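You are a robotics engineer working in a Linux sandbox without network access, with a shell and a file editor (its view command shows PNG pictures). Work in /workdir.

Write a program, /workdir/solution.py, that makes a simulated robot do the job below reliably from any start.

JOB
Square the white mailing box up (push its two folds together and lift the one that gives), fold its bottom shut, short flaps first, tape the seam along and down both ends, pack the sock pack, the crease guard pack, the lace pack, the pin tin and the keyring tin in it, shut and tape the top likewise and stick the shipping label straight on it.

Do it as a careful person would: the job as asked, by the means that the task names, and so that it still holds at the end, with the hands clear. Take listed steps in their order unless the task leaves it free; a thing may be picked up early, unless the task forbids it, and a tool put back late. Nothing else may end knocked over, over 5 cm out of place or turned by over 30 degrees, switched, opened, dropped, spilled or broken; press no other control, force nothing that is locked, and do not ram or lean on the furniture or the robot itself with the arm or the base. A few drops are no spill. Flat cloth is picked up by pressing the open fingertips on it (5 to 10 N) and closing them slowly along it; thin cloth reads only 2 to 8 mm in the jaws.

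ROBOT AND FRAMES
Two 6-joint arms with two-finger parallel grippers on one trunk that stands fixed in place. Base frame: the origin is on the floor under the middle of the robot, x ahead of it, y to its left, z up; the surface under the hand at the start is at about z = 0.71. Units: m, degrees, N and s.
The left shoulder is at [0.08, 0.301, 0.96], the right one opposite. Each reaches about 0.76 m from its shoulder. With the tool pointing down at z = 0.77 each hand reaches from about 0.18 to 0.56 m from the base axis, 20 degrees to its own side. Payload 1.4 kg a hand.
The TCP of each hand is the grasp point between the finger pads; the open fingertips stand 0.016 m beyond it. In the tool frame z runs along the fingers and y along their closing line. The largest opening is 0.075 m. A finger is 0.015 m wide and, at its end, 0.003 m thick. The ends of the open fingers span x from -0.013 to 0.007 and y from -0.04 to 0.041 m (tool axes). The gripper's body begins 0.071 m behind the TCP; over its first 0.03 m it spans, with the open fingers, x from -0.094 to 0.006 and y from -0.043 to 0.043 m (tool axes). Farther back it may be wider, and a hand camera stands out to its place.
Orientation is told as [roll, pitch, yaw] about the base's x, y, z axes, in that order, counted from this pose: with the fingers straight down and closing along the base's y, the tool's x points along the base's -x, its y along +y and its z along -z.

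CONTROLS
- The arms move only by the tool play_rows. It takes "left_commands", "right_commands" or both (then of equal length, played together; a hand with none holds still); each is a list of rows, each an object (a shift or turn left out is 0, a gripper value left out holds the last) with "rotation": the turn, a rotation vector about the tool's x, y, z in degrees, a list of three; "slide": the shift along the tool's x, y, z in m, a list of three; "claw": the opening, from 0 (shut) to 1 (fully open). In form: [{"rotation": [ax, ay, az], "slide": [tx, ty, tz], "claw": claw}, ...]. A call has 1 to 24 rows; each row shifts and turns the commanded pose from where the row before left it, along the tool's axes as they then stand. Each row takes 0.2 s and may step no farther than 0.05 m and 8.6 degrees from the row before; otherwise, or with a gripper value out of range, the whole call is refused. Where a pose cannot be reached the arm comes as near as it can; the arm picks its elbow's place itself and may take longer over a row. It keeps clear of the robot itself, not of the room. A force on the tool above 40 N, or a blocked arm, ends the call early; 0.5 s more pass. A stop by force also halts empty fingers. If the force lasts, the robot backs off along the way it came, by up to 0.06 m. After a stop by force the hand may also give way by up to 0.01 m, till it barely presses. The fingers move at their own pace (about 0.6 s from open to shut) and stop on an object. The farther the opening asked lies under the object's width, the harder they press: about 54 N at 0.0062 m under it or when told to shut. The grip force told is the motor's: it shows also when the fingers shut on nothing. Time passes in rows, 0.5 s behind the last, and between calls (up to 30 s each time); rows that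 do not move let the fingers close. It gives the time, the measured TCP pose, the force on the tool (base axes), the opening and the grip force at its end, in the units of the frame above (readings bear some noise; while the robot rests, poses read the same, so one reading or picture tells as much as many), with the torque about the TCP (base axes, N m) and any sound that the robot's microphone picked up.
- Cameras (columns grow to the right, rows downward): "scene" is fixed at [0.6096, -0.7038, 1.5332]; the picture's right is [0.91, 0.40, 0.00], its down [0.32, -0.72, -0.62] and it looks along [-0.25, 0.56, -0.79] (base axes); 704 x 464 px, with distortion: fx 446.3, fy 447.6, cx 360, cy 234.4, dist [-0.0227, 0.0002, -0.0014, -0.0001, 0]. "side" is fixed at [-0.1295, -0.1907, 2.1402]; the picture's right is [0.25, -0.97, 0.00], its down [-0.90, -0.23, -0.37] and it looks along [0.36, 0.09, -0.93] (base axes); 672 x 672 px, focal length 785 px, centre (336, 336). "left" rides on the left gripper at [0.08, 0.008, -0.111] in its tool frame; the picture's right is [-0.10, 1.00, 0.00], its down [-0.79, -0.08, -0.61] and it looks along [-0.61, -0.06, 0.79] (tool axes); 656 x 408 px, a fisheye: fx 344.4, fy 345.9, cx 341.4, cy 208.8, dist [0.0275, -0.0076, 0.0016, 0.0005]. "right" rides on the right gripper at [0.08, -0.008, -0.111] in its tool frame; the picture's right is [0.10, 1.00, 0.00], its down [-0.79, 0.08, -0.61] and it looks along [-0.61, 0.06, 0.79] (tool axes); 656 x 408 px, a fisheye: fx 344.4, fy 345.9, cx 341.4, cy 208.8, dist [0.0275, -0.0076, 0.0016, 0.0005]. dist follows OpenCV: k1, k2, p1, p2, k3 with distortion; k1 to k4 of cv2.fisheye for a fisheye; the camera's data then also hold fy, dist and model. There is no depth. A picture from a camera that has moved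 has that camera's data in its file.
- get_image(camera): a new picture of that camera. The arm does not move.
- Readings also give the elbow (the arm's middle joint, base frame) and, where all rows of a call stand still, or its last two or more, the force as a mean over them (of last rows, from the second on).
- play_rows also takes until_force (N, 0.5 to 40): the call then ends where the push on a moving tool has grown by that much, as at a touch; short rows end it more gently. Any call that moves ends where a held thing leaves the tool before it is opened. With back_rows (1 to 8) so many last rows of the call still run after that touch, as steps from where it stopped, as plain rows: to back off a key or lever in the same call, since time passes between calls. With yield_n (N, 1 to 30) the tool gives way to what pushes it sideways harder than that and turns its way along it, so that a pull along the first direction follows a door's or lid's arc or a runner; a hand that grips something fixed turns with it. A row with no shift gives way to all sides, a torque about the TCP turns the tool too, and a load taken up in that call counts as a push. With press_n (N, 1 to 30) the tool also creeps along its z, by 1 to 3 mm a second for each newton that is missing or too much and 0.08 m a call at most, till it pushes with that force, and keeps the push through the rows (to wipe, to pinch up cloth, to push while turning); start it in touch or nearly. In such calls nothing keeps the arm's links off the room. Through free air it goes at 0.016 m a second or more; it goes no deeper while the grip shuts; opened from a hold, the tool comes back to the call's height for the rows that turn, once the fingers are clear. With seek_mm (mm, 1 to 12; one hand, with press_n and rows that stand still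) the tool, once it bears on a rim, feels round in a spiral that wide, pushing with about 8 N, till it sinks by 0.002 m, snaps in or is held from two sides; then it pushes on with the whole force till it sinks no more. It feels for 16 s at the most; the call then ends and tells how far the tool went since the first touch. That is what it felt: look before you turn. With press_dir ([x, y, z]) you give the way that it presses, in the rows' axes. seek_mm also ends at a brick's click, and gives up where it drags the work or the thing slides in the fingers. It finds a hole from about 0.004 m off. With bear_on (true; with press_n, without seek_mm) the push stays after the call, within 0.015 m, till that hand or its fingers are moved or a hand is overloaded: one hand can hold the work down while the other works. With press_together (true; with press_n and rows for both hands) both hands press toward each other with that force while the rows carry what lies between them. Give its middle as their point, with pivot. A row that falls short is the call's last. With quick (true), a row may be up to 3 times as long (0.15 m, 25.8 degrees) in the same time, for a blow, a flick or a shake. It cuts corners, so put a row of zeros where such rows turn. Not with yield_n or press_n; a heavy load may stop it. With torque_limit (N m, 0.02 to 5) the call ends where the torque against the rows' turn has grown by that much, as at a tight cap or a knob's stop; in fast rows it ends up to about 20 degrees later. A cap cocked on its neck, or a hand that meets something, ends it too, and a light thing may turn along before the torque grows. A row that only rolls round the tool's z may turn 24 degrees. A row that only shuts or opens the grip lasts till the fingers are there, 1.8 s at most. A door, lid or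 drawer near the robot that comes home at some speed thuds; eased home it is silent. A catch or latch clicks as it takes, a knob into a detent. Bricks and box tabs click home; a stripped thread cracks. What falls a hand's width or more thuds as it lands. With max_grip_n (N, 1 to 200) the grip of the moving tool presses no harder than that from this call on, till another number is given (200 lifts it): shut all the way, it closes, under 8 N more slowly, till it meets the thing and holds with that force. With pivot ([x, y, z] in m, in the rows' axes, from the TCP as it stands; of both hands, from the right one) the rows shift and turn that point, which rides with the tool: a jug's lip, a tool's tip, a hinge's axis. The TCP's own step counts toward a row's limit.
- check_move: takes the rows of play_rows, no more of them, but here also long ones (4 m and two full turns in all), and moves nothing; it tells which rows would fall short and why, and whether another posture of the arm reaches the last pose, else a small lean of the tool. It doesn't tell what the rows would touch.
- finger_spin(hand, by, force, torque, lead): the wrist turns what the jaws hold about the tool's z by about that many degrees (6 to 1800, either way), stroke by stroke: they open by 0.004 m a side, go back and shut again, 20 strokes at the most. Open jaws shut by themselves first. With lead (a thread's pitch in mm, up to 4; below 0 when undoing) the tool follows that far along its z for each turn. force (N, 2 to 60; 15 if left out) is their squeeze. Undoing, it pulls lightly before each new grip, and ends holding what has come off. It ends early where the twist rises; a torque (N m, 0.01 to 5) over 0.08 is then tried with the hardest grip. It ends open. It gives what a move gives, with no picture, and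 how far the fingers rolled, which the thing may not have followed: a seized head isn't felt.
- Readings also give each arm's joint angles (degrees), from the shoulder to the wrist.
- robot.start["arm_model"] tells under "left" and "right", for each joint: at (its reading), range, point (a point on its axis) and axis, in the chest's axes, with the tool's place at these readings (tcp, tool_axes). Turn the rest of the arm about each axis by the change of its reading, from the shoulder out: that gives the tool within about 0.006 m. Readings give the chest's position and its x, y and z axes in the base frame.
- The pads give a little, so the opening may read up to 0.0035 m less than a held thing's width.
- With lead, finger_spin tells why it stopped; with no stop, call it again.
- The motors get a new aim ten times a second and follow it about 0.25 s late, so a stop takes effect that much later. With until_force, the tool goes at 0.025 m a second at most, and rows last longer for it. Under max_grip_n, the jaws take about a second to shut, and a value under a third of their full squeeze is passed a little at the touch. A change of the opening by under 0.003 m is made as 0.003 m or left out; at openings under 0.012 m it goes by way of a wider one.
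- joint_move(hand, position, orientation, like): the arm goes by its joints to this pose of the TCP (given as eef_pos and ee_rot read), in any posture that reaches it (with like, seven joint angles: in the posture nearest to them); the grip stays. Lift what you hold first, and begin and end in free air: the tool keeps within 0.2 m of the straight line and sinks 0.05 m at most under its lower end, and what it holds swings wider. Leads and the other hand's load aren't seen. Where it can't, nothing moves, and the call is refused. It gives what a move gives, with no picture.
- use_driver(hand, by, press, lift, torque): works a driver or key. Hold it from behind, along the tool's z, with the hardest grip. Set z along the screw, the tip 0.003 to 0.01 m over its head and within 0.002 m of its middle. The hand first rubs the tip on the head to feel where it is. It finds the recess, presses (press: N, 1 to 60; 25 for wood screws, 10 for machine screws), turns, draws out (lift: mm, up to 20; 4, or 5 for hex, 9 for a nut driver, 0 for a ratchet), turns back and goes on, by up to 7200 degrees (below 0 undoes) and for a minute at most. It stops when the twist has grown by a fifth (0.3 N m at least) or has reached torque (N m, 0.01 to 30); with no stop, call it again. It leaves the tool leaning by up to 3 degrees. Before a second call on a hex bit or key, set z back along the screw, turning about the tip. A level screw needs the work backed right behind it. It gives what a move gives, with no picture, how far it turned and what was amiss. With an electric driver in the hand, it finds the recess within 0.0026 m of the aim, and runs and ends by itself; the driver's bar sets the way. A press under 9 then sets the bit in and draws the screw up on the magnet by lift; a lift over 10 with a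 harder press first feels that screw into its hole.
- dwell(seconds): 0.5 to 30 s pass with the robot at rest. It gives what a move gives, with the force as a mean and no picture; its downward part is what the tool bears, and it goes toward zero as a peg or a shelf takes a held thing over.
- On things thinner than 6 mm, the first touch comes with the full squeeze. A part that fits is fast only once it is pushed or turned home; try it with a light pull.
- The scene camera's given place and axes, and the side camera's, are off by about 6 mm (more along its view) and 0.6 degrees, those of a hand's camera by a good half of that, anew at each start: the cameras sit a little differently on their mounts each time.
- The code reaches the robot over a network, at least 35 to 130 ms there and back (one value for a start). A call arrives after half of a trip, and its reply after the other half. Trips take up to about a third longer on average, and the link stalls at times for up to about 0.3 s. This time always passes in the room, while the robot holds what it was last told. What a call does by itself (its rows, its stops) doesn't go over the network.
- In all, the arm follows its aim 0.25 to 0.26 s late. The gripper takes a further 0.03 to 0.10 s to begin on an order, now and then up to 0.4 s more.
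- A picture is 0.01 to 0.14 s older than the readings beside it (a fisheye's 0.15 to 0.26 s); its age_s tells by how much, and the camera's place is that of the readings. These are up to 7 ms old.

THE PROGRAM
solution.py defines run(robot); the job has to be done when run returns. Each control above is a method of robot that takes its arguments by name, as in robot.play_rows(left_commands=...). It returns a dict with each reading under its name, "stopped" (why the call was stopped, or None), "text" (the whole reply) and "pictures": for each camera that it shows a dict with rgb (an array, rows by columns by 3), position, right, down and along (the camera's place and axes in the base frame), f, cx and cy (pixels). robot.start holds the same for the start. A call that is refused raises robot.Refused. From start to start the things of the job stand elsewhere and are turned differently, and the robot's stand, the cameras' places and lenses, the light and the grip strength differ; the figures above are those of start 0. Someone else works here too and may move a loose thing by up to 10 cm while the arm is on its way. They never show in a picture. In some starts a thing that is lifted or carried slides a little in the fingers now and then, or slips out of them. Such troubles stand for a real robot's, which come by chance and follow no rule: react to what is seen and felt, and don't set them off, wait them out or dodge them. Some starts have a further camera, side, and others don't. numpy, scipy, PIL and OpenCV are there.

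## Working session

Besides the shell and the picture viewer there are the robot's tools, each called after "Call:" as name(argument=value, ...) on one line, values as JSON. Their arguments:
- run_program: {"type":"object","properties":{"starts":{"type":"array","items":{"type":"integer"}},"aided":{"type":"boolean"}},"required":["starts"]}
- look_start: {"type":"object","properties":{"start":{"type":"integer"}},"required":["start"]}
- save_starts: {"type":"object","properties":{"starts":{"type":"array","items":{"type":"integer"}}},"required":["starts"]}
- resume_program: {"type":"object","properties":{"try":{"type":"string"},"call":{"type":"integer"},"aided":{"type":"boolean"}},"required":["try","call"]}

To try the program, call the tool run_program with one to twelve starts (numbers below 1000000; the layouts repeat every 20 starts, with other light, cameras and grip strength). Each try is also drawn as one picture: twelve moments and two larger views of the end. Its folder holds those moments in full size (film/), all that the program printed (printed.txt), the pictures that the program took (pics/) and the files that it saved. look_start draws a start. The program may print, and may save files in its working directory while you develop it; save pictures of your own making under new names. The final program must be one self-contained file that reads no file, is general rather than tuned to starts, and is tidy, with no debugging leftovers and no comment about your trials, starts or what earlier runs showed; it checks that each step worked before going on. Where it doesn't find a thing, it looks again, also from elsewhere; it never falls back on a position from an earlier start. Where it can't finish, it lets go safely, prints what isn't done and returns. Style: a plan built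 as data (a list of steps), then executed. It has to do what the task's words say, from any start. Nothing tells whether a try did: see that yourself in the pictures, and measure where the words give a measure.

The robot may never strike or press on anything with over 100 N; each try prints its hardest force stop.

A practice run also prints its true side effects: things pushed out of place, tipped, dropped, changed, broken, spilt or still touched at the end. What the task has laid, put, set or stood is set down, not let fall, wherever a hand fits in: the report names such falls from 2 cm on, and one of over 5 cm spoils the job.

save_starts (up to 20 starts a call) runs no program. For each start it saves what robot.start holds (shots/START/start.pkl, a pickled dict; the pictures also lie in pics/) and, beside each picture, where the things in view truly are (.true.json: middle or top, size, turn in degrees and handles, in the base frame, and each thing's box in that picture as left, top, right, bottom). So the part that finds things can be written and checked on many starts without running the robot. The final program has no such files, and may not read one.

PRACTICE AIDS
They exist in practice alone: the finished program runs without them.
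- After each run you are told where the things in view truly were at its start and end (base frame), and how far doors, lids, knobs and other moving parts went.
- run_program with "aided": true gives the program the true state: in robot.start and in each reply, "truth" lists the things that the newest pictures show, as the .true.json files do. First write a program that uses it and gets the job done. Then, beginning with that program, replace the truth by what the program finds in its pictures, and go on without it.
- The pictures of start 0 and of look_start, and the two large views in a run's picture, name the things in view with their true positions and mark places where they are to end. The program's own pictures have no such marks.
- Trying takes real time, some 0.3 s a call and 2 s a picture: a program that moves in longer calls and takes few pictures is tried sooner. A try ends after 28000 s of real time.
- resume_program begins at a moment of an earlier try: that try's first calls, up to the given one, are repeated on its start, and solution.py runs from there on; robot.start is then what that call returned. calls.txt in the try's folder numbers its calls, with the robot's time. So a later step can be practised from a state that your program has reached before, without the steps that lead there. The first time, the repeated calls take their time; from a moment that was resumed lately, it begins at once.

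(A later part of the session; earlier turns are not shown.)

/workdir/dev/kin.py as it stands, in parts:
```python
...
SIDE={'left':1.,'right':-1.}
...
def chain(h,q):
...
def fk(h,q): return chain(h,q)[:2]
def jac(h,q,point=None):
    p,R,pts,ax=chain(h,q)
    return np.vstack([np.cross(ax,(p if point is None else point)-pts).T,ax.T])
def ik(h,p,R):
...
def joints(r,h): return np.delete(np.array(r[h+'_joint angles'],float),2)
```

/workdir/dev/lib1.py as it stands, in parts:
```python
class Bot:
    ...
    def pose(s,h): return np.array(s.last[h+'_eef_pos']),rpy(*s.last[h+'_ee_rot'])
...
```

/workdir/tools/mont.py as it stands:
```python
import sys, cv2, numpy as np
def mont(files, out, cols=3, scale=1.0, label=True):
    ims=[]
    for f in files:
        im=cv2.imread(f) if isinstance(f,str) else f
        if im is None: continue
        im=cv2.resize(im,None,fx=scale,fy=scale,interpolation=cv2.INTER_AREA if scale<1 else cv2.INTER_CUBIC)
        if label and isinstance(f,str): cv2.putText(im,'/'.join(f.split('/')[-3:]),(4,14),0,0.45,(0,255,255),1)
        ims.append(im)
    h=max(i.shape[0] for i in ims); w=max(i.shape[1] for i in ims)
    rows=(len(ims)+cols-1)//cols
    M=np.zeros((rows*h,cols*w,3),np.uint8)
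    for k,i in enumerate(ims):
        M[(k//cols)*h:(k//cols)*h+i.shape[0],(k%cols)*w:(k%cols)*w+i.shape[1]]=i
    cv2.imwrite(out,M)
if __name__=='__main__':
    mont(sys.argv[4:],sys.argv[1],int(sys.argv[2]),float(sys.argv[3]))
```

```bash
cd /workdir; ls -la --time-style=full-iso runs/003_start*/log.pkl runs/003_start*/solution.py; grep -v "mean force" runs/003_start0/printed.txt | grep EXTRA | cut -c1-200| head; cat > dev/a1.py <<'E'
import sys; sys.path.insert(0,'/workdir/dev')
from kin import *
for s in (0,17):
  L=pickle.load(open(f'/workdir/runs/003_start{s}/log.pkl','rb'))
  for h in('right',):
    prev=None;n=0
    for i,d in enumerate(L):
        if d['tag']=='dw':
            qc=ik(h,*d['cmd'][h]); qm=joints(d,h); qm0=joints(L[i-1],h)
            if prev is not None and np.abs(qc-prev).max()>0.5 and n<12:
                print(s,h,'dq',(qc-prev).round(0),'err0',(qm0-qc).round(1),'err',(qm-qc).round(1),d[h+'_mean force']);n+=1
            prev=qc
E
python3 dev/a1.py
```

```text
-rw-r--r-- 1 agent agent 55155577 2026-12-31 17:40:24.289395452 +0000 runs/003_start0/log.pkl
-rw-r--r-- 1 agent agent     5583 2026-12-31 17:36:15.470755285 +0000 runs/003_start0/solution.py
-rw-r--r-- 1 agent agent 55158752 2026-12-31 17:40:21.913395352 +0000 runs/003_start11/log.pkl
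-rw-r--r-- 1 agent agent     5583 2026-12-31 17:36:16.281861625 +0000 runs/003_start11/solution.py
-rw-r--r-- 1 agent agent 55147418 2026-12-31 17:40:30.701395722 +0000 runs/003_start17/log.pkl
-rw-r--r-- 1 agent agent     5583 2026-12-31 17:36:16.577729377 +0000 runs/003_start17/solution.py
0 right dq [107. -25.   9.  -8.  50.  15.] err0 [-0.3  1.  -0.7  0.6 -1.8 -0.7] err [ 0.   1.  -0.7  0.6 -0.8 -0.4] [1.68, 2.26, 1.0]
0 right dq [-71.   3.   3.  -8. -39. -61.] err0 [ 0.3 -0.6 -0.9  0.9  2.3  2.4] err [ 0.1 -0.6 -0.6  0.4  0.9  0.5] [0.86, -0.27, 1.86]
0 right dq [ 52.  19. -36.  26.  26.  83.] err0 [-0.4 -0.8  0.7 -1.5 -2.  -4. ] err [-0.1 -0.6  0.5 -0.1 -0.8 -1. ] [-3.77, -3.25, -2.48]
0 right dq [  3.  -7.  18. -19. -27.  61.] err0 [-0.3  1.3 -1.   1.5  1.6 -2.3] err [-0.3  1.3 -0.9  0.7  0.8 -0.6] [4.02, 2.01, 0.88]
0 right dq [ 8.  3. -0. -5. 18. 38.] err0 [-0.4 -1.1 -0.4  1.1 -1.8 -2.9] err [-0.3 -1.  -0.4  0.7 -0.7 -0.7] [-0.09, -0.94, 1.09]
0 right dq [ -11.  -11.   20.  -15.   42. -136.] err0 [ 0.3  1.2 -0.8  1.  -1.6  2.6] err [ 0.2  1.1 -0.7  0.8 -1.1  0.5] [2.13, 3.12, 0.62]
0 right dq [  7.  20. -20.   2.   3.  42.] err0 [-0.3 -1.2  1.5 -0.9 -1.2 -2.7] err [-0.3 -1.1  1.4 -0.9 -1.1 -0.6] [-2.33, -3.81, -0.9]
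0 right dq [-62. -21.   7.  27. -22.  10.] err0 [ 0.4  1.5 -1.3 -0.9  1.3 -0.7] err [ 0.1  1.4 -1.2 -0.3  0.5 -0.6] [3.5, -0.65, 1.04]
0 right dq [ 37.   6.  12. -10.  11.  79.] err0 [-0.4 -1.1 -0.5  0.8 -1.5 -2.4] err [-0.3 -1.1 -0.5  0.6 -0.8 -0.4] [0.41, -0.76, 1.53]
0 right dq [-52. -18.  16. -15. -38. -54.] err0 [ 0.6  0.7 -0.8  1.3  3.   3.3] err [ 0.1  0.7 -0.7  0.7  0.8  0.5] [3.06, -1.15, 0.78]
0 right dq [ 40.  31. -36.  14. -23. -70.] err0 [-0.3 -1.1  1.2 -0.9  1.1  1.7] err [-0.3 -1.1  1.  -0.5  1.   0.5] [-4.45, -0.43, -0.52]
0 right dq [ 19.  -8.  13.  20.  13. -27.] err0 [-0.4  1.3 -0.9 -1.  -1.3  1.3] err [-0.4  1.3 -0.9 -0.4 -0.8  0.2] [3.45, 1.08, 0.16]
17 right dq [107. -25.   9.  -8.  50.  15.] err0 [-0.5  0.9 -1.1  1.4 -1.4 -1. ] err [-0.5  0.6 -0.8  1.2 -0.9 -0.9] [1.86, 3.07, 1.43]
17 right dq [-71.   3.   3.  -8. -39. -61.] err0 [ 0.  -0.9 -0.7  0.8  1.5  1.7] err [ 0.  -0.9 -0.4  0.5  0.8  0.6] [-0.26, 0.18, 1.59]
17 right dq [ 52.  19. -36.  26.  26.  83.] err0 [ 0.3 -1.   1.8 -2.7 -1.8 -3.4] err [ 0.6 -1.   1.7 -1.8 -0.4  0.1] [-2.99, -2.68, -1.73]
17 right dq [  3.  -7.  18. -19. -27.  61.] err0 [-0.2  1.5 -0.7  1.   1.2 -1.7] err [-0.1  1.4 -0.5  0.5  0.8 -0.4] [4.47, 2.18, 1.04]
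17 right dq [ 8.  3. -0. -5. 18. 38.] err0 [-0.4 -0.8 -0.3  0.9 -1.8 -3.1] err [-0.4 -0.8 -0.1  0.4 -0.8 -0.8] [1.18, 0.51, 1.43]
17 right dq [ -11.  -11.   20.  -15.   42. -136.] err0 [ 0.2  1.7 -1.5  1.5 -1.6  2.7] err [ 0.2  1.6 -1.2  1.  -0.9  0.6] [2.39, 3.28, 0.25]
17 right dq [  7.  20. -20.   2.   3.  42.] err0 [-0.3 -1.   1.  -0.9 -1.2 -2.8] err [-0.2 -0.8  0.8 -0.6 -0.8 -0.6] [-2.49, -4.09, -0.35]
17 right dq [-62. -21.   7.  27. -22.  10.] err0 [-0.1  1.3 -0.6 -1.7  1.  -1.3] err [-0.4  1.2 -0.4 -1.2  0.1 -1.1] [3.46, -0.65, 1.07]
17 right dq [ 37.   6.  12. -10.  11.  79.] err0 [-0.6 -0.8 -0.3  0.6 -1.5 -4.4] err [-0.3 -0.8 -0.3  0.2 -0.7 -0.8] [-0.12, -0.65, 1.73]
17 right dq [-52. -18.  16. -15. -38. -54.] err0 [ 0.5  1.6 -1.4  1.5  3.   3.3] err [ 0.1  1.5 -1.4  0.9  1.   0.7] [2.98, -1.43, 0.54]
17 right dq [ 40.  31. -36.  14. -23. -70.] err0 [-0.2 -1.2  1.3 -1.3  1.1  1.9] err [-0.1 -1.2  1.1 -0.8  0.8  0.6] [-4.91, -0.34, -0.63]
17 right dq [ 19.  -8.  13.  20.  13. -27.] err0 [-0.1  1.6 -0.9 -1.6 -1.3  2.1] err [ 0.1  1.5 -0.9 -0.8 -0.5  1. ] [3.52, 1.16, -0.46]
```

```bash
cd /workdir; cat > dev/cam.py <<'E'
from kin import *
class Cam:
    def __init__(s,d):
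        s.rgb=d.get('rgb'); s.p=np.array(d['position'],float)
        M=np.array([d['right'],d['down'],d['along']],float).T; U,_,V=np.linalg.svd(M); s.R=U@V
        s.f=np.array([d['f'],d.get('fy',d['f'])]); s.c=np.array([d['cx'],d['cy']],float)
        s.k=np.array(d.get('dist',np.zeros(5)),float); s.fish=d.get('model')=='fisheye'
    def pix(s,X):
        X=np.asarray(X,float); x,y,z=X[...,0],X[...,1],X[...,2]; k=s.k
        if s.fish:
            r=np.hypot(x,y)+1e-12; t=np.arctan2(r,z); t2=t*t
            g=t*(1+t2*(k[0]+t2*(k[1]+t2*(k[2]+t2*k[3]))))/r; u,v=x*g,y*g
        else:
            z=np.maximum(z,1e-3); x,y=x/z,y/z; r2=np.minimum(x*x+y*y,4); g=1+r2*(k[0]+r2*(k[1]+r2*k[4]))
            u=x*g+2*k[2]*x*y+k[3]*(r2+2*x*x); v=y*g+k[2]*(r2+2*y*y)+2*k[3]*x*y
        return np.stack([u,v],-1)*s.f+s.c
    def project(s,P): return s.pix((np.asarray(P)-s.p)@s.R)
    def local(s,uv):
        m=(np.asarray(uv,float)-s.c)/s.f; k=s.k
        if s.fish:
            r=np.linalg.norm(m,axis=-1)+1e-12; t=r.copy()
            for _ in range(6):
                t2=t*t; t=r/(1+t2*(k[0]+t2*(k[1]+t2*(k[2]+t2*k[3]))))
            return np.concatenate([m*(np.sin(t)/r)[...,None],np.cos(t)[...,None]],-1)
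        x=m.copy(); one=np.ones(m.shape[:-1]+(1,))
        for _ in range(6): x=x+m-(s.pix(np.concatenate([x,one],-1))-s.c)/s.f
        d=np.concatenate([x,one],-1); return d/np.linalg.norm(d,axis=-1,keepdims=True)
    def rays(s,uv): return s.local(uv)@s.R.T
    def on_plane(s,uv,z):
        d=s.rays(uv); return s.p+d*((z-s.p[2])/d[...,2])[...,None]
E
cat > dev/a2.py <<'E'
import sys; sys.path.insert(0,'/workdir/dev'); sys.path.insert(0,'/workdir/tools')
from cam import *
from mont import mont
L=pickle.load(open(f'/workdir/runs/003_start0/log.pkl','rb'))
for h in ('right','left'):
    ims=np.array([d['pics'][h]['rgb'] for d in L if h in d.get('pics',{})]).astype(np.float32)
    cv2.imwrite(f'view/med_{h}.png',np.median(ims,0)[...,::-1]*1.5)
    T=[]
    for d in L:
        if h in d.get('pics',{}):
            c=Cam(d['pics'][h]); p,R=fk(h,joints(d,h)); T.append(np.r_[R.T@(c.p-p),(R.T@c.R).T.ravel()])
    print(np.mean(T,0),np.std(T,0))
mont(['view/med_left.png','view/med_right.png']+[d['pics']['right']['rgb'][...,::-1] for d in L if 'right' in d.get('pics',{})][1:11],'view/a.png',4,0.6)
E
python3 dev/a2.py
```

```text
[ 0.0807 -0.0077 -0.1107  0.0983  0.9952  0.0001 -0.7861  0.0777 -0.6131 -0.6102  0.0602  0.79  ] [0.0003 0.0005 0.0003 0.0009 0.0001 0.0018 0.0006 0.0015 0.0009 0.0008 0.0014 0.0007]
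[ 0.0807  0.0074 -0.1108 -0.0969  0.9953 -0.0004 -0.7862 -0.0768 -0.6132 -0.6104 -0.0591  0.7899] [0.0006 0.0005 0.0003 0.0011 0.0001 0.0016 0.0006 0.001  0.0008 0.0008 0.0017 0.0006][ WARN:0@0.602] global loadsave.cpp:1063 imwrite_ Unsupported depth image for selected encoder is fallbacked to CV_8U.
```

View /workdir/view/a.png

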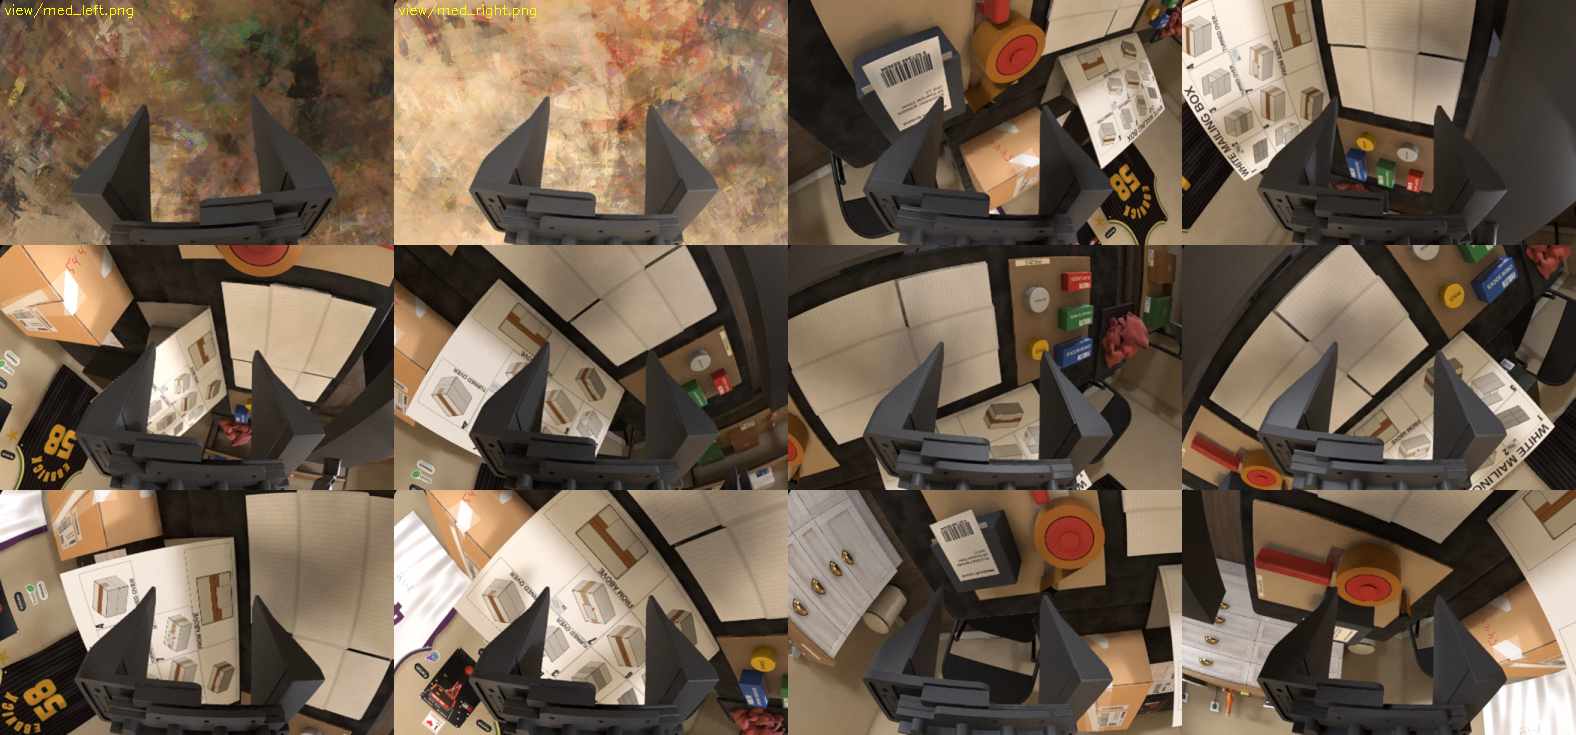

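```bash
cd /workdir; cat > dev/sfm.py <<'E'
from cam import *
import scipy.sparse as sp
from scipy.sparse.csgraph import connected_components
def hand_mask(h,shape):
    m=np.full(shape[:2],255,np.uint8)
    if h=='right': P=[(255,145),(272,160),(268,305),(410,322),(408,170),(424,165),(490,230),(552,315),(530,408),(150,408),(112,305),(180,225)]
    elif h=='left': P=[(238,160),(256,170),(260,330),(415,315),(410,160),(426,145),(500,215),(575,305),(540,408),(140,408),(108,315),(170,240)]
    else: return m
    cv2.fillPoly(m,[np.array(P,np.int32)],0); return m
def feats(name,c):
    g=cv2.cvtColor(c.rgb,cv2.COLOR_RGB2GRAY); g=(255*(g/255.)**0.7).astype(np.uint8)
    k,d=cv2.SIFT_create(1500,contrastThreshold=0.02).detectAndCompute(g,hand_mask(name,g.shape))
    d=np.sqrt(d/d.sum(1,keepdims=True)); uv=np.array([a.pt for a in k])-0.25
    return c.local(uv),d.astype(np.float32),uv
def match(a,b,ca,cb):
    S=a[1]@b[1].T; j=S.argmax(1); i=np.arange(len(j)); best=S[i,j]; ok=S.argmax(0)[j]==i; S[i,j]=0
    ok&=np.sqrt(np.maximum(2-2*best,0))<0.8*np.sqrt(2-2*S.max(1)); i,j=i[ok],j[ok]
    ra,rb=a[0][i]@ca.R.T,b[0][j]@cb.R.T; t=cb.p-ca.p
    n=np.cross(t,ra); e=np.abs((n*rb).sum(1))/(np.linalg.norm(n,axis=1)+1e-9); ok=e<0.2; i,j=i[ok],j[ok]
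    if len(i)<12: return i[:0],j[:0]
    E,m=cv2.findEssentialMat(a[0][i,:2]/a[0][i,2:],b[0][j,:2]/b[0][j,2:],np.eye(3),cv2.RANSAC,0.99,0.004,300)
    if m is None or m.sum()<10: return i[:0],j[:0]
    m=m.ravel()>0; return i[m],j[m]
def tracks(F,cams,pairs):
    off=np.cumsum([0]+[len(f[0]) for f in F]); I=[];J=[]
    for a,b in pairs:
        i,j=match(F[a],F[b],cams[a],cams[b]); I.append(i+off[a]); J.append(j+off[b])
    I=np.concatenate(I);J=np.concatenate(J)
    _,lab=connected_components(sp.coo_matrix((np.ones(len(I)),(I,J)),shape=(off[-1],)*2),directed=False)
    cam=np.repeat(np.arange(len(F)),np.diff(off)); B=np.vstack([f[0] for f in F])
    ok=np.bincount(lab)[lab]>=3
    return cam[ok],np.unique(lab[ok],return_inverse=True)[1],B[ok]
def skew(v):
    S=np.zeros(v.shape[:-1]+(3,3)); S[...,0,1]=-v[...,2];S[...,0,2]=v[...,1];S[...,1,2]=-v[...,0]; return S-np.swapaxes(S,-1,-2)
def triangulate(P,R,ci,pi,B,w=None):
    d=np.einsum('nij,nj->ni',R[ci],B); A=np.eye(3)-d[:,:,None]*d[:,None,:]
    if w is not None: A=A*w[:,None,None]
    n=pi.max()+1; H=np.zeros((n,3,3)); g=np.zeros((n,3)); np.add.at(H,pi,A+1e-5*np.eye(3)); np.add.at(g,pi,np.einsum('nij,nj->ni',A,P[ci])+1e-5*(P[ci]+d))
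    return np.linalg.solve(H,g[...,None])[...,0]
def adjust(poses,th,sig,ci,pi,B,iters=25,X=None,verbose=False,scales=None):
    P,R=poses(th); n=pi.max()+1; m=len(P)
    if X is None: X=triangulate(P,R,ci,pi,B)
    for it in range(iters):
        sc=max(1.0,30*0.7**it) if scales is None else scales
        P,R=poses(th); D=np.zeros((m,6,len(th)))
        for k in range(len(th)):
            t=th.copy(); t[k]+=sig[k]*1e-3; P2,R2=poses(t); D[:,:3,k]=(P2-P)/(sig[k]*1e-3)
            Q=np.einsum('nij,nkj->nik',R2,R); D[:,3:,k]=np.stack([Q[:,2,1]-Q[:,1,2],Q[:,0,2]-Q[:,2,0],Q[:,1,0]-Q[:,0,1]],1)/(2*sig[k]*1e-3)
        v=X[pi]-P[ci]; r=np.linalg.norm(v,axis=1); u=v/r[:,None]; o=np.einsum('nij,nj->ni',R[ci],B)
        e=(u-o)*345; en=np.linalg.norm(e,axis=1); w=1/(1+(en/sc)**2)/sc**2/4
        Jx=(np.eye(3)-u[:,:,None]*u[:,None,:])/r[:,None,None]*345
        Jc=np.concatenate([-Jx,skew(o)*345],2)
        V=np.zeros((n,3,3)); np.add.at(V,pi,np.einsum('n,nki,nkj->nij',w,Jx,Jx)); V+=np.eye(3)*(1e-3*np.trace(V,axis1=1,axis2=2)[:,None,None]*(1 if it<8 else 0.01)+1)
        gx=np.zeros((n,3)); np.add.at(gx,pi,np.einsum('n,nki,nk->ni',w,Jx,e))
        U=np.zeros((m,6,6)); np.add.at(U,ci,np.einsum('n,nki,nkj->nij',w,Jc,Jc)); gc=np.zeros((m,6)); np.add.at(gc,ci,np.einsum('n,nki,nk->ni',w,Jc,e))
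        Wb=np.einsum('n,nki,nkj->nij',w,Jc,Jx)
        rows=(ci[:,None,None]*6+np.arange(6)[None,:,None]+np.zeros((1,1,3),int)).ravel(); cols=(pi[:,None,None]*3+np.arange(3)[None,None,:]+np.zeros((1,6,1),int)).ravel()
        Vi=np.linalg.inv(V); W=sp.csr_matrix((Wb.ravel(),(rows,cols)),shape=(6*m,3*n)); Y=sp.csr_matrix(((Wb@Vi[pi]).ravel(),(rows,cols)),shape=(6*m,3*n))
        S=sp.block_diag(list(U)).toarray()-(Y@W.T).toarray(); g=gc.ravel()-Y@gx.ravel(); Df=D.reshape(6*m,-1)
        H=Df.T@S@Df+np.diag(1/sig**2); dt=-np.linalg.solve(H,Df.T@g+th/sig**2)
        X=X-np.einsum('nij,nj->ni',Vi,gx+(W.T@(Df@dt)).reshape(n,3)); th=th+dt
        if verbose and it%6==0: print(it,np.median(en).round(2),(en<1.5).mean().round(2))
    return th,X,en,H
E
cat > dev/a3.py <<'E'
import sys; sys.path.insert(0,'/workdir/dev')
from sfm import *
for s in sys.argv[1:]:
    L=pickle.load(open(f'/workdir/runs/003_start{s}/log.pkl','rb'))
    V=[]
    for i,d in enumerate(L):
        for n,p in d.get('pics',{}).items():
            if i==0 and n in('scene','side'): continue
            V.append((n,Cam(p),{k:v for k,v in d.items() if k not in('pics',)}))
    t=time.time(); F=[feats(n,c) for n,c,d in V]; cams=[v[1] for v in V]
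    T=tracks(F,cams,[(a,b) for a in range(len(V)) for b in range(a)]); print(time.time()-t,len(T[0]),T[1].max(),np.bincount(T[0]))
    for c in cams: c.rgb=None
    pickle.dump((V,T),open(f'/workdir/dev/tr{s}.pkl','wb'))
E
export OMP_NUM_THREADS=1 OPENBLAS_NUM_THREADS=1; (python3 dev/a3.py 0 11 & python3 dev/a3.py 17; wait)
```

```text
18.152611017227173 15674 2204 [186 293  44 233 252 244 262 173 218 309 171 263 131  76 111 158  77 177  89  67 305 161 165 128  41  41 275 258  93 125 151 230 266  51 243 345 314 325 352 192 335 185 365 141 202 623 490 608 293
 381 347 161 436 216 193 330 281 271 257 495 189 388 333 559]
18.94464421272278 21762 2769 [295 391  36 237 299 547 331 354 332 371 377 499 119 123 126 267 161 236  79 134 508 208 486 348 108  76 345 365 147 302 279 502 541 123 388 442 327 457 462 275 258 252 385 229 299 650 731 720 365
 389 359 112 630 378 194 422 442 172 424 588 226 505 351 678]
20.854106664657593 20904 2774 [331 209 269  40 224 344 315 348 277 469 339 397 157 123 143 224  84 296 129 113 428 134 268 144  63  68 325 397 128 189 200 389 436 127 407 521 351 485 456 300 315 339 562 217 355 702 624 718 385
 450 491 163 539 364 219 475 335 290 398 531 202 512 387 684]
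```

```bash
cd /workdir; cat > dev/a4.py <<'E'
import sys; sys.path.insert(0,'/workdir/dev')
from sfm import *
for s in sys.argv[1:]:
    V,(ci,pi,B)=pickle.load(open(f'/workdir/dev/tr{s}.pkl','rb'))
    P0=np.array([v[1].p for v in V]); R00=np.array([v[1].R for v in V])
    def poses(th):
        t=th.reshape(-1,6); return P0+t[:,:3],Rot.from_rotvec(t[:,3:]).as_matrix()@R00
    sig=np.concatenate([[.006]*3+[.01]*3 if v[0] in('scene','side') else [.01]*3+[.05]*3 for v in V])
    th,X,en,H=adjust(poses,np.zeros(len(sig)),sig,ci,pi,B,iters=25,verbose=True)
    P,R=poses(th); pickle.dump((P,R,X,en,np.bincount(ci[en<1.5],minlength=len(V))),open(f'/workdir/dev/free{s}.pkl','wb'))
    t=th.reshape(-1,6)
    for k,v in enumerate(V):
        if k%5==0 or v[0] in('scene','side'): print(v[0],(t[k,:3]*1000).round(1),np.degrees(t[k,3:]).round(2),(en[ci==k]<1.5).sum(),(ci==k).sum())
E
export OMP_NUM_THREADS=1 OPENBLAS_NUM_THREADS=1; (python3 dev/a4.py 0 11 >/tmp/o1 & python3 dev/a4.py 17 >/tmp/o2; wait); cat /tmp/o1 /tmp/o2
```

```text
0 9.19 0.04
6 0.72 0.65
12 0.47 0.7
18 0.45 0.71
24 0.45 0.71
right [-4.1  3.3 -0.9] [-1.1  -1.65 -0.78] 201 295
scene [-0.3 -0.4 -1.5] [-0.04 -0.04  0.53] 16 36
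side [ 2.  -1.9 -0.2] [-0.58 -0.17  0.79] 163 237
right [-4.  -5.   3.7] [-0.19 -1.23 -1.03] 393 547
right [-6.2  0.5  2.1] [ 0.23 -1.33 -0.8 ] 268 377
right [-0.5 -4.   2. ] [-1.64  0.93 -0.87] 166 267
right [-1.3  2.7  1.2] [ 0.53  0.   -1.53] 385 508
right [ 8.   3.1 -1.3] [-1.14 -2.06 -0.32] 59 76
right [-1.7  0.2  2.9] [-2.13  0.36 -0.45] 196 279
left [ 1.7 -0.5  7. ] [ 2.27  0.79 -0.87] 319 442
left [ 4.  -2.7  1.2] [ 0.67  0.32 -1.38] 195 258
left [-8.2  3.6 -3.8] [ 1.29  0.62 -0.92] 484 650
left [ 4.4 -3.5  2.3] [ 1.16  0.4  -1.03] 273 359
left [ 4.1  2.3 -1.2] [ 1.63 -0.32 -1.03] 283 422
left [-10.   -0.8  -2.3] [ 1.14  0.31 -1.13] 159 226
0 8.54 0.04
6 0.82 0.63
12 0.49 0.7
18 0.47 0.71
24 0.47 0.71
right [-1.7  0.7 -2.3] [ 0.92 -0.52  1.19] 235 331
scene [ 4.   7.5 -3. ] [-0.85  0.52 -0.07] 174 269
side [-1.6 -2.   0.8] [-0.38  0.38 -0.02] 14 40
right [ 5.7  4.5 -0.2] [1.02 0.28 1.41] 258 344
right [5.4 0.1 2.4] [0.44 0.15 1.65] 249 339
right [ 2.9 -1.5 -4. ] [ 0.45 -2.32  0.53] 145 224
right [-1.  -2.3  0.9] [-0.9  -1.36  1.02] 321 428
right [-4.9 -1.3  0.3] [ 0.22 -0.63  0.62] 42 68
right [-2.4  0.4 -6.9] [ 0.77 -1.96  0.8 ] 123 200
left [-3.6  4.1  2.6] [ 1.23 -0.35 -0.55] 386 521
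left [4.  4.2 4.8] [ 1.19  0.33 -1.16] 245 315
left [ 0.3 -5.  -1.9] [ 1.28  1.56 -0.41] 500 702
left [2.2 6.6 5.5] [ 1.4   0.19 -0.61] 360 491
left [-1.5  4.9  1.4] [ 1.8  -0.1  -0.68] 312 475
left [ 2.5 -7.5 -0.4] [ 1.89  0.28 -0.85] 128 202
0 12.59 0.03
6 0.9 0.63
12 0.53 0.7
18 0.5 0.71
24 0.5 0.71
right [-2.9  4.4  3.5] [ 3.32  1.61 -0.53] 125 186
scene [ 1.   2.4 -1.8] [ 0.39 -0.23 -0.15] 20 44
side [-1.2 -1.2  0.7] [ 0.35  0.17 -0.03] 154 233
right [ 3.3 -8.2  1. ] [-2.02  3.1   0.16] 185 244
right [ 1.7 -5.4 -2.4] [-0.85  3.65  0.57] 121 171
right [-3.8 -6.5  2.4] [ 1.34  2.66 -0.52] 107 158
right [-4.   0.2 -0.5] [0.05 3.25 0.74] 229 305
right [4.1 8.4 1.9] [ 1.78  2.94 -0.86] 28 41
right [ 2.9 -3.9  9. ] [ 0.38  3.01 -0.35] 106 151
left [ 0.2 -5.   0.1] [-1.13 -2.76 -0.01] 254 345
left [-1.  -4.5 -4. ] [ 0.43 -3.36 -0.05] 245 335
left [-2.  10.9 -3.4] [ 1.05 -2.49  0.12] 469 623
left [-1.8 -5.9 -1.8] [-0.06 -3.12  0.3 ] 257 347
left [ 2.8 -2.8 -4.9] [ 0.1  -2.9   0.14] 216 330
left [-7.1  7.6 -0.4] [-0.11 -3.23  0.2 ] 124 189
```

```bash
cd /workdir; cat > dev/a5.py <<'E'
import sys; sys.path.insert(0,'/workdir/dev')
from sfm import *
from scipy.optimize import least_squares
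def grav(h,q):
    p,R,pts,ax=chain(h,q)
    C=[(pts[1]+pts[2])/2,(pts[2]+pts[3])/2,(pts[3]+pts[4])/2,pts[4]+0.04*R[:,2],p-0.044*R[:,0]-0.09*R[:,2]+0.015*R[:,0]]; M=[1.2,1.0,0.4,0.35,0.6]; first=[1,2,3,4,5]
    t=np.zeros(6)
    for c,m,f in zip(C,M,first):
        for j in range(f+1): t[j]+=np.cross(c-pts[j],[0,0,-9.81*m])@ax[j]
    return t
if __name__=='__main__':
  for s in sys.argv[1:]:
    V,_=pickle.load(open(f'/workdir/dev/tr{s}.pkl','rb')); P,R,X,en,cnt=pickle.load(open(f'/workdir/dev/free{s}.pkl','rb'))
    D=[]
    for k,(h,c,d) in enumerate(V):
        if h in SIDE and cnt[k]>70:
            q=joints(d,h); p,Q=fk(h,q); qc=ik(h,*d['cmd'][h])
            D.append((h,k,q,Q.T@(c.p-p),Q.T@c.R,grav(h,q),np.clip((qc-q)/0.3,-1,1)))
    for name,use in (('off',[0]),('off+mount',[0,1]),('+flex',[0,1,2]),('+flex+gsign',[0,1,2,3]),('+flex+dir',[0,1,2,4]),('+flex+gain',[0,1,2,5]),('all',[0,1,2,3,4,5])):
        sig=np.array([[2]*6,[.003]*3+[.35]*3,[.3,.3,.3,1,1,1],[1]*6,[1]*6,[2]*6]); mk=np.zeros((6,6)); mk[use]=1
        def res(x):
            G=Rot.from_rotvec(x[:3]*0.01).as_matrix(); t=x[3:6]*0.01; sc=1+x[6]*0.01; out=[]; A=x[7:].reshape(2,6,6)*sig*mk
            for h,k,q,mp,mR,g,dr in D:
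                a=A[int(h=='right')]; p,Q=fk(h,q+a[0]+a[2]*g+a[3]*np.tanh(g/0.1)+a[4]*dr+a[5]*np.radians(q-[0,20,90,60,90,0]))
                out.append(np.r_[(p+Q@(mp+a[1,:3])-(sc*G@(P[k]-[.3,0,1])+[.3,0,1]+t))/0.001,np.degrees(Rot.from_matrix(Q@Rot.from_rotvec(np.radians(a[1,3:])).as_matrix()@mR@(G@R[k]).T).as_rotvec())/0.15])
            return np.r_[np.ravel(out),x[7:]]
        f=least_squares(res,np.zeros(79),method='lm',max_nfev=400); r=f.fun[:-72].reshape(-1,6)
        print(s,name,'rms mm',np.sqrt((r[:,:3]**2).mean(0)).round(2),'deg',(np.sqrt((r[:,3:]**2).mean(0))*0.15).round(2),f.x[:7].round(2))
        if name in('all','+flex'):
            A=f.x[7:].reshape(2,6,6)*sig*mk; A[:,1,:3]*=1000
            for u in use: print('     ',['off','mount','flex','gsign','dir','gain'][u],A[0,u].round(2),A[1,u].round(2))
E
export OMP_NUM_THREADS=1 OPENBLAS_NUM_THREADS=1; (python3 dev/a5.py 0 11 >/tmp/o1 & python3 dev/a5.py 17 >/tmp/o2; wait); cat /tmp/o1 /tmp/o2
```

```text
0 off rms mm [2.43 2.53 1.25] deg [0.21 0.27 0.18] [-0.52  0.67 -0.67 -0.03  0.45 -0.57  0.11]
0 off+mount rms mm [0.62 0.63 0.54] deg [0.19 0.18 0.16] [-0.59  0.74 -1.1  -0.01  0.36 -0.22  0.38]
0 +flex rms mm [0.59 0.59 0.45] deg [0.09 0.09 0.15] [-0.57  0.88 -1.1  -0.03  0.37 -0.27  0.38]
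      off [-0.09  0.61  0.37 -0.23  0.56 -2.02] [ 0.73  0.51 -0.35 -0.43  1.71  2.11]
      mount [-2.15  4.14  0.6  -0.32 -0.02 -0.06] [ 3.2  -0.23 -5.24 -0.02 -0.02  0.06]
      flex [ 0.    0.03 -0.01  0.48  0.84  0.02] [ 0.    0.05  0.06  0.47  1.01 -0.17]
0 +flex+gsign rms mm [0.58 0.58 0.45] deg [0.09 0.08 0.15] [-0.57  0.87 -1.11 -0.03  0.37 -0.26  0.38]
0 +flex+dir rms mm [0.47 0.46 0.43] deg [0.06 0.08 0.06] [-0.66  0.95 -1.1   0.02  0.37 -0.31  0.33]
0 +flex+gain rms mm [0.53 0.58 0.45] deg [0.09 0.09 0.13] [-0.59  0.9  -1.14  0.02  0.36 -0.24  0.35]
0 all rms mm [0.41 0.43 0.41] deg [0.06 0.07 0.06] [-0.64  0.94 -1.12  0.03  0.37 -0.29  0.38]
      off [-0.1  -0.06  0.29 -0.18  0.51 -2.05] [ 0.74  0.3  -0.34 -0.38  1.76  2.11]
      mount [-2.    4.18  1.05 -0.32 -0.01 -0.06] [ 3.49 -0.24 -5.08 -0.04 -0.    0.06]
      flex [ 0.    0.16 -0.07  0.28  0.03 -0.01] [ 0.    0.1   0.02  0.38  0.24 -0.03]
      gsign [ 0.   -0.01  0.07  0.13  0.09  0.05] [ 0.    0.07 -0.09  0.13  0.1   0.01]
      dir [-0.17 -0.07 -0.03 -0.01 -0.07 -0.06] [-0.19 -0.04 -0.02 -0.04 -0.12 -0.06]
      gain [-0.01 -0.64  0.26  0.16 -0.15  0.01] [ 0.02 -0.09  0.22  0.22 -0.03 -0.02]
11 off rms mm [2.23 3.73 1.79] deg [0.31 0.2  0.22] [ 1.23 -0.11  1.37 -0.04  0.22 -0.54 -0.62]
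11 off+mount rms mm [0.55 0.71 0.63] deg [0.21 0.17 0.16] [ 1.3  -0.37  1.81  0.03  0.27 -0.58  0.28]
11 +flex rms mm [0.52 0.66 0.49] deg [0.14 0.09 0.15] [ 1.33 -0.27  1.81  0.01  0.28 -0.58  0.29]
      off [-0.12  0.16  0.49 -0.38  2.29 -0.  ] [ 0.49  0.42  0.27 -2.07 -1.07 -1.7 ]
      mount [ 8.03  0.03 -2.69 -0.04 -0.11  0.01] [ 2.73 -2.51  4.58  0.08 -0.43  0.01]
      flex [ 0.    0.05 -0.01  0.58  0.79 -0.05] [ 0.    0.03 -0.05  0.39  1.1  -0.4 ]
11 +flex+gsign rms mm [0.5  0.66 0.48] deg [0.13 0.08 0.15] [ 1.33 -0.27  1.82  0.01  0.29 -0.58  0.3 ]
11 +flex+dir rms mm [0.49 0.56 0.48] deg [0.12 0.08 0.09] [ 1.26 -0.21  1.78  0.04  0.27 -0.6   0.27]
11 +flex+gain rms mm [0.49 0.65 0.46] deg [0.14 0.09 0.12] [ 1.31 -0.24  1.81  0.06  0.28 -0.58  0.26]
11 all rms mm [0.45 0.54 0.43] deg [0.12 0.08 0.08] [ 1.25 -0.21  1.82  0.07  0.29 -0.6   0.28]
      off [-0.12  0.03  0.29 -0.4   2.24 -0.02] [ 0.52  0.61  0.07 -2.02 -1.02 -1.71]
      mount [ 7.94  0.07 -2.48 -0.05 -0.1   0.01] [ 2.77 -2.48  4.67  0.08 -0.45  0.01]
      flex [ 0.    0.09 -0.    0.41  0.15 -0.03] [ 0.    0.01 -0.06  0.41  0.14 -0.01]
      gsign [ 0.    0.01  0.07  0.1   0.11 -0.04] [ 0.    0.15  0.02  0.09  0.03 -0.04]
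      dir [-0.16 -0.08 -0.04 -0.02 -0.03 -0.05] [-0.06 -0.06 -0.03 -0.02 -0.13 -0.06]
      gain [-0.04 -0.12  0.09  0.09 -0.11  0.02] [-0.13  0.33  0.1   0.2  -0.26  0.03]
17 off rms mm [2.25 4.1  1.78] deg [0.22 0.22 0.18] [-0.23  1.05 -3.11  0.19 -1.03 -0.35  0.4 ]
17 off+mount rms mm [0.78 0.67 0.61] deg [0.18 0.16 0.15] [-0.24  1.14 -3.62  0.09 -1.09 -0.11  0.1 ]
17 +flex rms mm [0.76 0.62 0.48] deg [0.08 0.09 0.14] [-0.23  1.28 -3.61  0.07 -1.09 -0.12  0.1 ]
      off [ 2.3   0.2   0.13 -2.67  0.15  0.25] [-3.1   0.33  0.22  2.39 -2.04 -0.55]
      mount [-7.06  1.59  0.56 -0.08  0.32 -0.07] [ 3.35  3.66 -4.91  0.01 -0.1  -0.13]
      flex [ 0.    0.05 -0.1   0.53  1.01 -0.  ] [ 0.    0.03  0.09  0.44  0.88 -0.45]
17 +flex+gsign rms mm [0.75 0.62 0.47] deg [0.07 0.08 0.14] [-0.24  1.27 -3.61  0.07 -1.09 -0.12  0.11]
17 +flex+dir rms mm [0.64 0.54 0.46] deg [0.07 0.08 0.1 ] [-0.25  1.33 -3.56  0.08 -1.07 -0.15  0.09]
17 +flex+gain rms mm [0.71 0.62 0.46] deg [0.08 0.09 0.12] [-0.25  1.3  -3.67  0.12 -1.11 -0.1   0.05]
17 all rms mm [0.59 0.54 0.43] deg [0.06 0.06 0.09] [-0.27  1.33 -3.63  0.12 -1.1  -0.11  0.09]
      off [ 2.34 -0.53  0.25 -2.58  0.12  0.23] [-3.09  0.38  0.05  2.43 -2.04 -0.56]
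      mount [-6.94  1.53  0.75 -0.08  0.32 -0.07] [ 3.48  3.52 -4.96  0.03 -0.09 -0.12]
      flex [ 0.    0.19 -0.19  0.39  0.01  0.01] [ 0.    0.03  0.09  0.11  0.24 -0.  ]
      gsign [ 0.   -0.13  0.06  0.1   0.1   0.05] [ 0.    0.1   0.01  0.19  0.14 -0.05]
      dir [-0.13 -0.04 -0.02 -0.01 -0.08 -0.07] [-0.14 -0.05 -0.03 -0.05 -0.06 -0.06]
      gain [-0.15 -0.93  0.13  0.1  -0.21  0.02] [-0.04  0.13  0.07  0.    0.03  0.02]
```

```bash
cd /workdir; cat > dev/a6.py <<'E'
import sys; sys.path.insert(0,'/workdir/dev')
from kin import *
for s in (0,11,17):
  L=pickle.load(open(f'/workdir/runs/003_start{s}/log.pkl','rb'))
  for h in('right','left'):
    E=[];T=[];prev=None;S=[]
    for i,d in enumerate(L):
        if d['tag']=='dw':
            qc=ik(h,*d['cmd'][h]); qm=joints(d,h)
            if prev is not None and np.abs(qc-prev).max()>0.5:
                E.append(qm-qc); T.append(jac(h,qm).T@np.r_[d[h+'_mean force'],d[h+'_ft_torque']]); S.append(np.sign(qc-prev))
            prev=qc
    E=np.array(E);T=np.array(T);S=np.array(S)
    print(s,h,'kp',np.array([np.polyfit(np.radians(E[:,j]),T[:,j],1)[0] for j in range(6)]).round(1),'dead',np.median(-E*S,0).round(2),'sd',np.std(E*S,0).round(2),'bias',E.mean(0).round(2))
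E
python3 dev/a6.py
```

```text
0 right kp [ 29.3 -13.8  70.7 -25.1   2.8   0.5] dead [0.25 0.89 0.86 0.57 0.81 0.58] sd [0.13 0.31 0.36 0.3  0.17 0.2 ] bias [-0.05  0.06 -0.17  0.22 -0.04 -0.15]
0 left kp [ 22.  -11.3  69.9 -36.7   2.6   5.2] dead [0.3  0.92 0.92 0.72 0.8  0.63] sd [0.15 0.37 0.3  0.27 0.19 0.14] bias [-0.04 -0.22  0.1   0.21 -0.04  0.04]
11 right kp [  3.5 -11.   61.9 -23.2   3.3   0.4] dead [0.25 0.87 0.83 0.74 0.91 0.64] sd [0.28 0.3  0.42 0.38 0.22 0.35] bias [ 0.01  0.05 -0.26  0.29  0.01 -0.14]
11 left kp [ 19.2 -14.2  72.3 -29.7   3.3   3.7] dead [0.31 0.76 0.76 0.75 0.74 0.46] sd [0.24 0.4  0.34 0.3  0.21 0.23] bias [-0.01 -0.2   0.08  0.21 -0.06  0.1 ]
17 right kp [ -1.9 -10.7  60.7 -17.4   2.7   1.3] dead [0.17 1.04 1.   0.88 0.72 0.65] sd [0.27 0.31 0.41 0.43 0.25 0.27] bias [-0.03  0.07 -0.11  0.15 -0.   -0.06]
17 left kp [ 13.2 -13.3  58.1 -23.8   4.    3.3] dead [0.19 0.87 0.85 0.76 0.85 0.55] sd [0.26 0.42 0.46 0.42 0.19 0.23] bias [-0.11 -0.28  0.11  0.28 -0.12 -0.03]
```

```bash
cd /workdir; cat > dev/a7.py <<'E'
import sys; sys.path.insert(0,'/workdir/dev')
from sfm import *
from a5 import grav
FLEX=np.array([0,0.04,0.03,0.47,0.9,0.0]); BACK=np.array([-.14,-.05,-.03,-.03,-.08,-.06])
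for s in sys.argv[1:]:
    V,(ci,pi,B)=pickle.load(open(f'/workdir/dev/tr{s}.pkl','rb'))
    pre=[]
    for h,c,d in V:
        if h in SIDE:
            q=joints(d,h); p,Q=fk(h,q); qc=ik(h,*d['cmd'][h])
            pre.append((q+FLEX*grav(h,q)+BACK*np.clip((qc-q)/0.3,-1,1),Q.T@(c.p-p),Q.T@c.R))
        else: pre.append(None)
    mount={h:(np.mean([p[1] for p,v in zip(pre,V) if v[0]==h],0),Rot.from_matrix([p[2] for p,v in zip(pre,V) if v[0]==h]).mean().as_matrix()) for h in SIDE}
    def poses(th):
        P=[];R=[]
        for (h,c,d),p in zip(V,pre):
            if h in SIDE:
                a=th[:12] if h=='left' else th[12:24]; t,Q=fk(h,p[0]+a[:6]); P.append(t+Q@(mount[h][0]+a[6:9])); R.append(Q@Rot.from_rotvec(a[9:]).as_matrix()@mount[h][1])
            else:
                a=th[24:30] if h=='scene' else th[30:36]; P.append(c.p+a[:3]); R.append(Rot.from_rotvec(a[3:]).as_matrix()@c.R)
        return np.array(P),np.array(R)
    sig=np.array(([1.5,.5,.5,2,2,2]+[.004]*3+[.004]*3)*2+([.006]*3+[.008]*3)*2)
    th,X,en,H=adjust(poses,np.zeros(36),sig,ci,pi,B,iters=22,verbose=True)
    print(th[:6].round(2),th[6:12].round(4),'\n',th[12:18].round(2),th[18:24].round(4),'\n',th[24:].round(4)); print(np.sqrt(np.diag(np.linalg.inv(H))).round(4))
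    P,R=poses(th); L=pickle.load(open(f'/workdir/runs/003_start{s}/log.pkl','rb'))
    ims=[p['rgb'] for i,d in enumerate(L) for n,p in d.get('pics',{}).items() if not(i==0 and n in('scene','side'))]
    out=[]
    for k,(h,c,d) in enumerate(V): c.p=P[k];c.R=R[k];c.rgb=ims[k]; out.append((h,c))
    good=np.bincount(pi,weights=en<1.5)>=3
    pickle.dump((out,X[good],th,mount),open(f'/workdir/dev/cal{s}.pkl','wb'))
E
export OMP_NUM_THREADS=1 OPENBLAS_NUM_THREADS=1; (python3 dev/a7.py 0 11 >/tmp/o1 & python3 dev/a7.py 17 >/tmp/o2; wait); cat /tmp/o1 /tmp/o2
cat > dev/ortho.py <<'E'
import sys; sys.path.insert(0,'/workdir/dev'); sys.path.insert(0,'/workdir/tools')
from sfm import *
def ortho(V,z,xr,yr,res=0.001,sel=None,grid=0.05):
    xs=np.arange(xr[1],xr[0],-res); ys=np.arange(yr[1],yr[0],-res); G=np.stack(np.meshgrid(xs,ys,indexing='ij')+(np.full((len(xs),len(ys)),z),),-1)
    S=[]
    for k,(h,c) in enumerate(V):
        if sel is not None and k not in sel: continue
        uv=c.project(G).astype(np.float32); im=cv2.remap(c.rgb,uv[...,0],uv[...,1],cv2.INTER_LINEAR).astype(np.float16)
        m=cv2.remap(hand_mask(h,c.rgb.shape),uv[...,0],uv[...,1],cv2.INTER_NEAREST)>0
        d=G-c.p; m&=(-d[...,2]/np.linalg.norm(d,axis=-1)>0.6); im[~m]=np.nan; S.append(im)
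    im=np.nan_to_num(np.nanmedian(np.array(S,np.float32),0)); im=np.ascontiguousarray((255*(im/255)**0.7).astype(np.uint8)[...,::-1])
    for x in np.arange(np.ceil(xr[0]/grid)*grid,xr[1],grid):
        r=int(round((xr[1]-x)/res)); cv2.putText(im,f'{x:.2f}',(0,r),0,0.35,(0,255,255),1)
        for y in np.arange(np.ceil(yr[0]/grid)*grid,yr[1],grid):
            c=int(round((yr[1]-y)/res)); cv2.drawMarker(im,(c,r),(0,255,0),0,5); cv2.putText(im,f'{y:.2f}',(c-14,10),0,0.33,(0,255,255),1)
    return im
if __name__=='__main__':
    V,X,th,m=pickle.load(open('/workdir/dev/cal0.pkl','rb'))
    cv2.imwrite('view/a.png',ortho(V,0.712,(0.05,0.7),(-0.7,0.7)))
    w=X[(X[:,0]>0.45)&(X[:,0]<0.8)&(np.abs(X[:,1]+0.05)<0.2)&(X[:,2]>0.72)]
    for z in np.arange(0.72,1.05,0.04): 
        k=w[(w[:,2]>z)&(w[:,2]<z+0.04)]
        if len(k): print(z.round(2),np.median(k,0),len(k),k[:,1].min().round(3),k[:,1].max().round(3))
    k=X[(abs(X[:,0]-.37)<.06)&(abs(X[:,1]+.512)<.04)]; print('label',np.median(k,0))
    k=X[(abs(X[:,0]-.445)<.02)&(abs(X[:,1]-.37)<.05)]; print('sock',np.median(k,0))
E
python3 dev/ortho.py 2>/dev/null
```

```text
0 8.94 0.04
6 0.96 0.64
12 0.81 0.67
18 0.79 0.68
[-0.08  0.53  0.56 -0.51  0.49 -1.96] [-0.0026  0.0048  0.0019 -0.006   0.0013 -0.0002] 
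 [ 0.91  0.85  0.22 -1.08  1.78  2.31] [ 0.0029 -0.0001 -0.0062 -0.0006  0.0021  0.0005] 
 [-0.0008 -0.0004 -0.002  -0.0054  0.002   0.004   0.0016 -0.0005 -0.0022 -0.0083  0.0006  0.0082]
[0.0294 0.0419 0.0584 0.0615 0.0146 0.2267 0.0001 0.0005 0.0001 0.0003 0.0004 0.0039 0.0227 0.0458 0.0827 0.0764 0.0149 0.2267 0.0002 0.0005 0.0002 0.0003 0.0004 0.0039 0.0052 0.0053 0.0054 0.0037
 0.006  0.0048 0.0052 0.005  0.0043 0.0032 0.0035 0.0034]
0 8.57 0.04
6 1.22 0.58
12 1.03 0.63
18 1.0 0.64
[-0.34  0.28  0.38 -0.39  2.2   0.04] [ 0.0083  0.0006 -0.0016 -0.0004 -0.002  -0.    ] 
 [ 0.66  0.55  0.2  -2.64 -0.97 -1.74] [ 0.0012 -0.0028  0.0051  0.0006 -0.005  -0.0001] 
 [ 0.0042  0.0032 -0.0066 -0.0095  0.006   0.0108 -0.0024  0.0017  0.0018  0.0034  0.0061  0.0007]
[0.0384 0.0486 0.0741 0.0782 0.0137 0.2265 0.0002 0.0005 0.0002 0.0003 0.0004 0.0039 0.0294 0.0621 0.1111 0.1002 0.0165 0.2273 0.0002 0.0005 0.0003 0.0003 0.0005 0.0039 0.0045 0.0031 0.0042 0.0027
 0.0037 0.0027 0.0051 0.005  0.0053 0.0053 0.0046 0.0059]
0 12.25 0.03
6 1.19 0.59
12 0.96 0.64
18 0.93 0.65
[ 2.39  0.36 -0.03 -3.23  0.13  0.29] [-0.0071  0.0008  0.0016 -0.0012  0.0071 -0.0002] 
 [-3.25  0.51  0.8   2.05 -2.11 -0.61] [ 0.0036  0.0034 -0.005   0.0008 -0.002  -0.0006] 
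 [ 0.0056 -0.003  -0.0037 -0.0055 -0.0113 -0.0004 -0.0025 -0.0017 -0.0027  0.0059  0.0158 -0.0233]
[0.0489 0.0586 0.0865 0.0895 0.0152 0.227  0.0002 0.0005 0.0002 0.0003 0.0005 0.0039 0.0369 0.0753 0.132  0.1191 0.0195 0.2278 0.0003 0.0006 0.0003 0.0004 0.0006 0.0039 0.005  0.0048 0.0054 0.0056
 0.005  0.0065 0.0055 0.005  0.0055 0.0028 0.0038 0.0033]bash:  1505 Killed                     python3 dev/ortho.py 2> /dev/null
```

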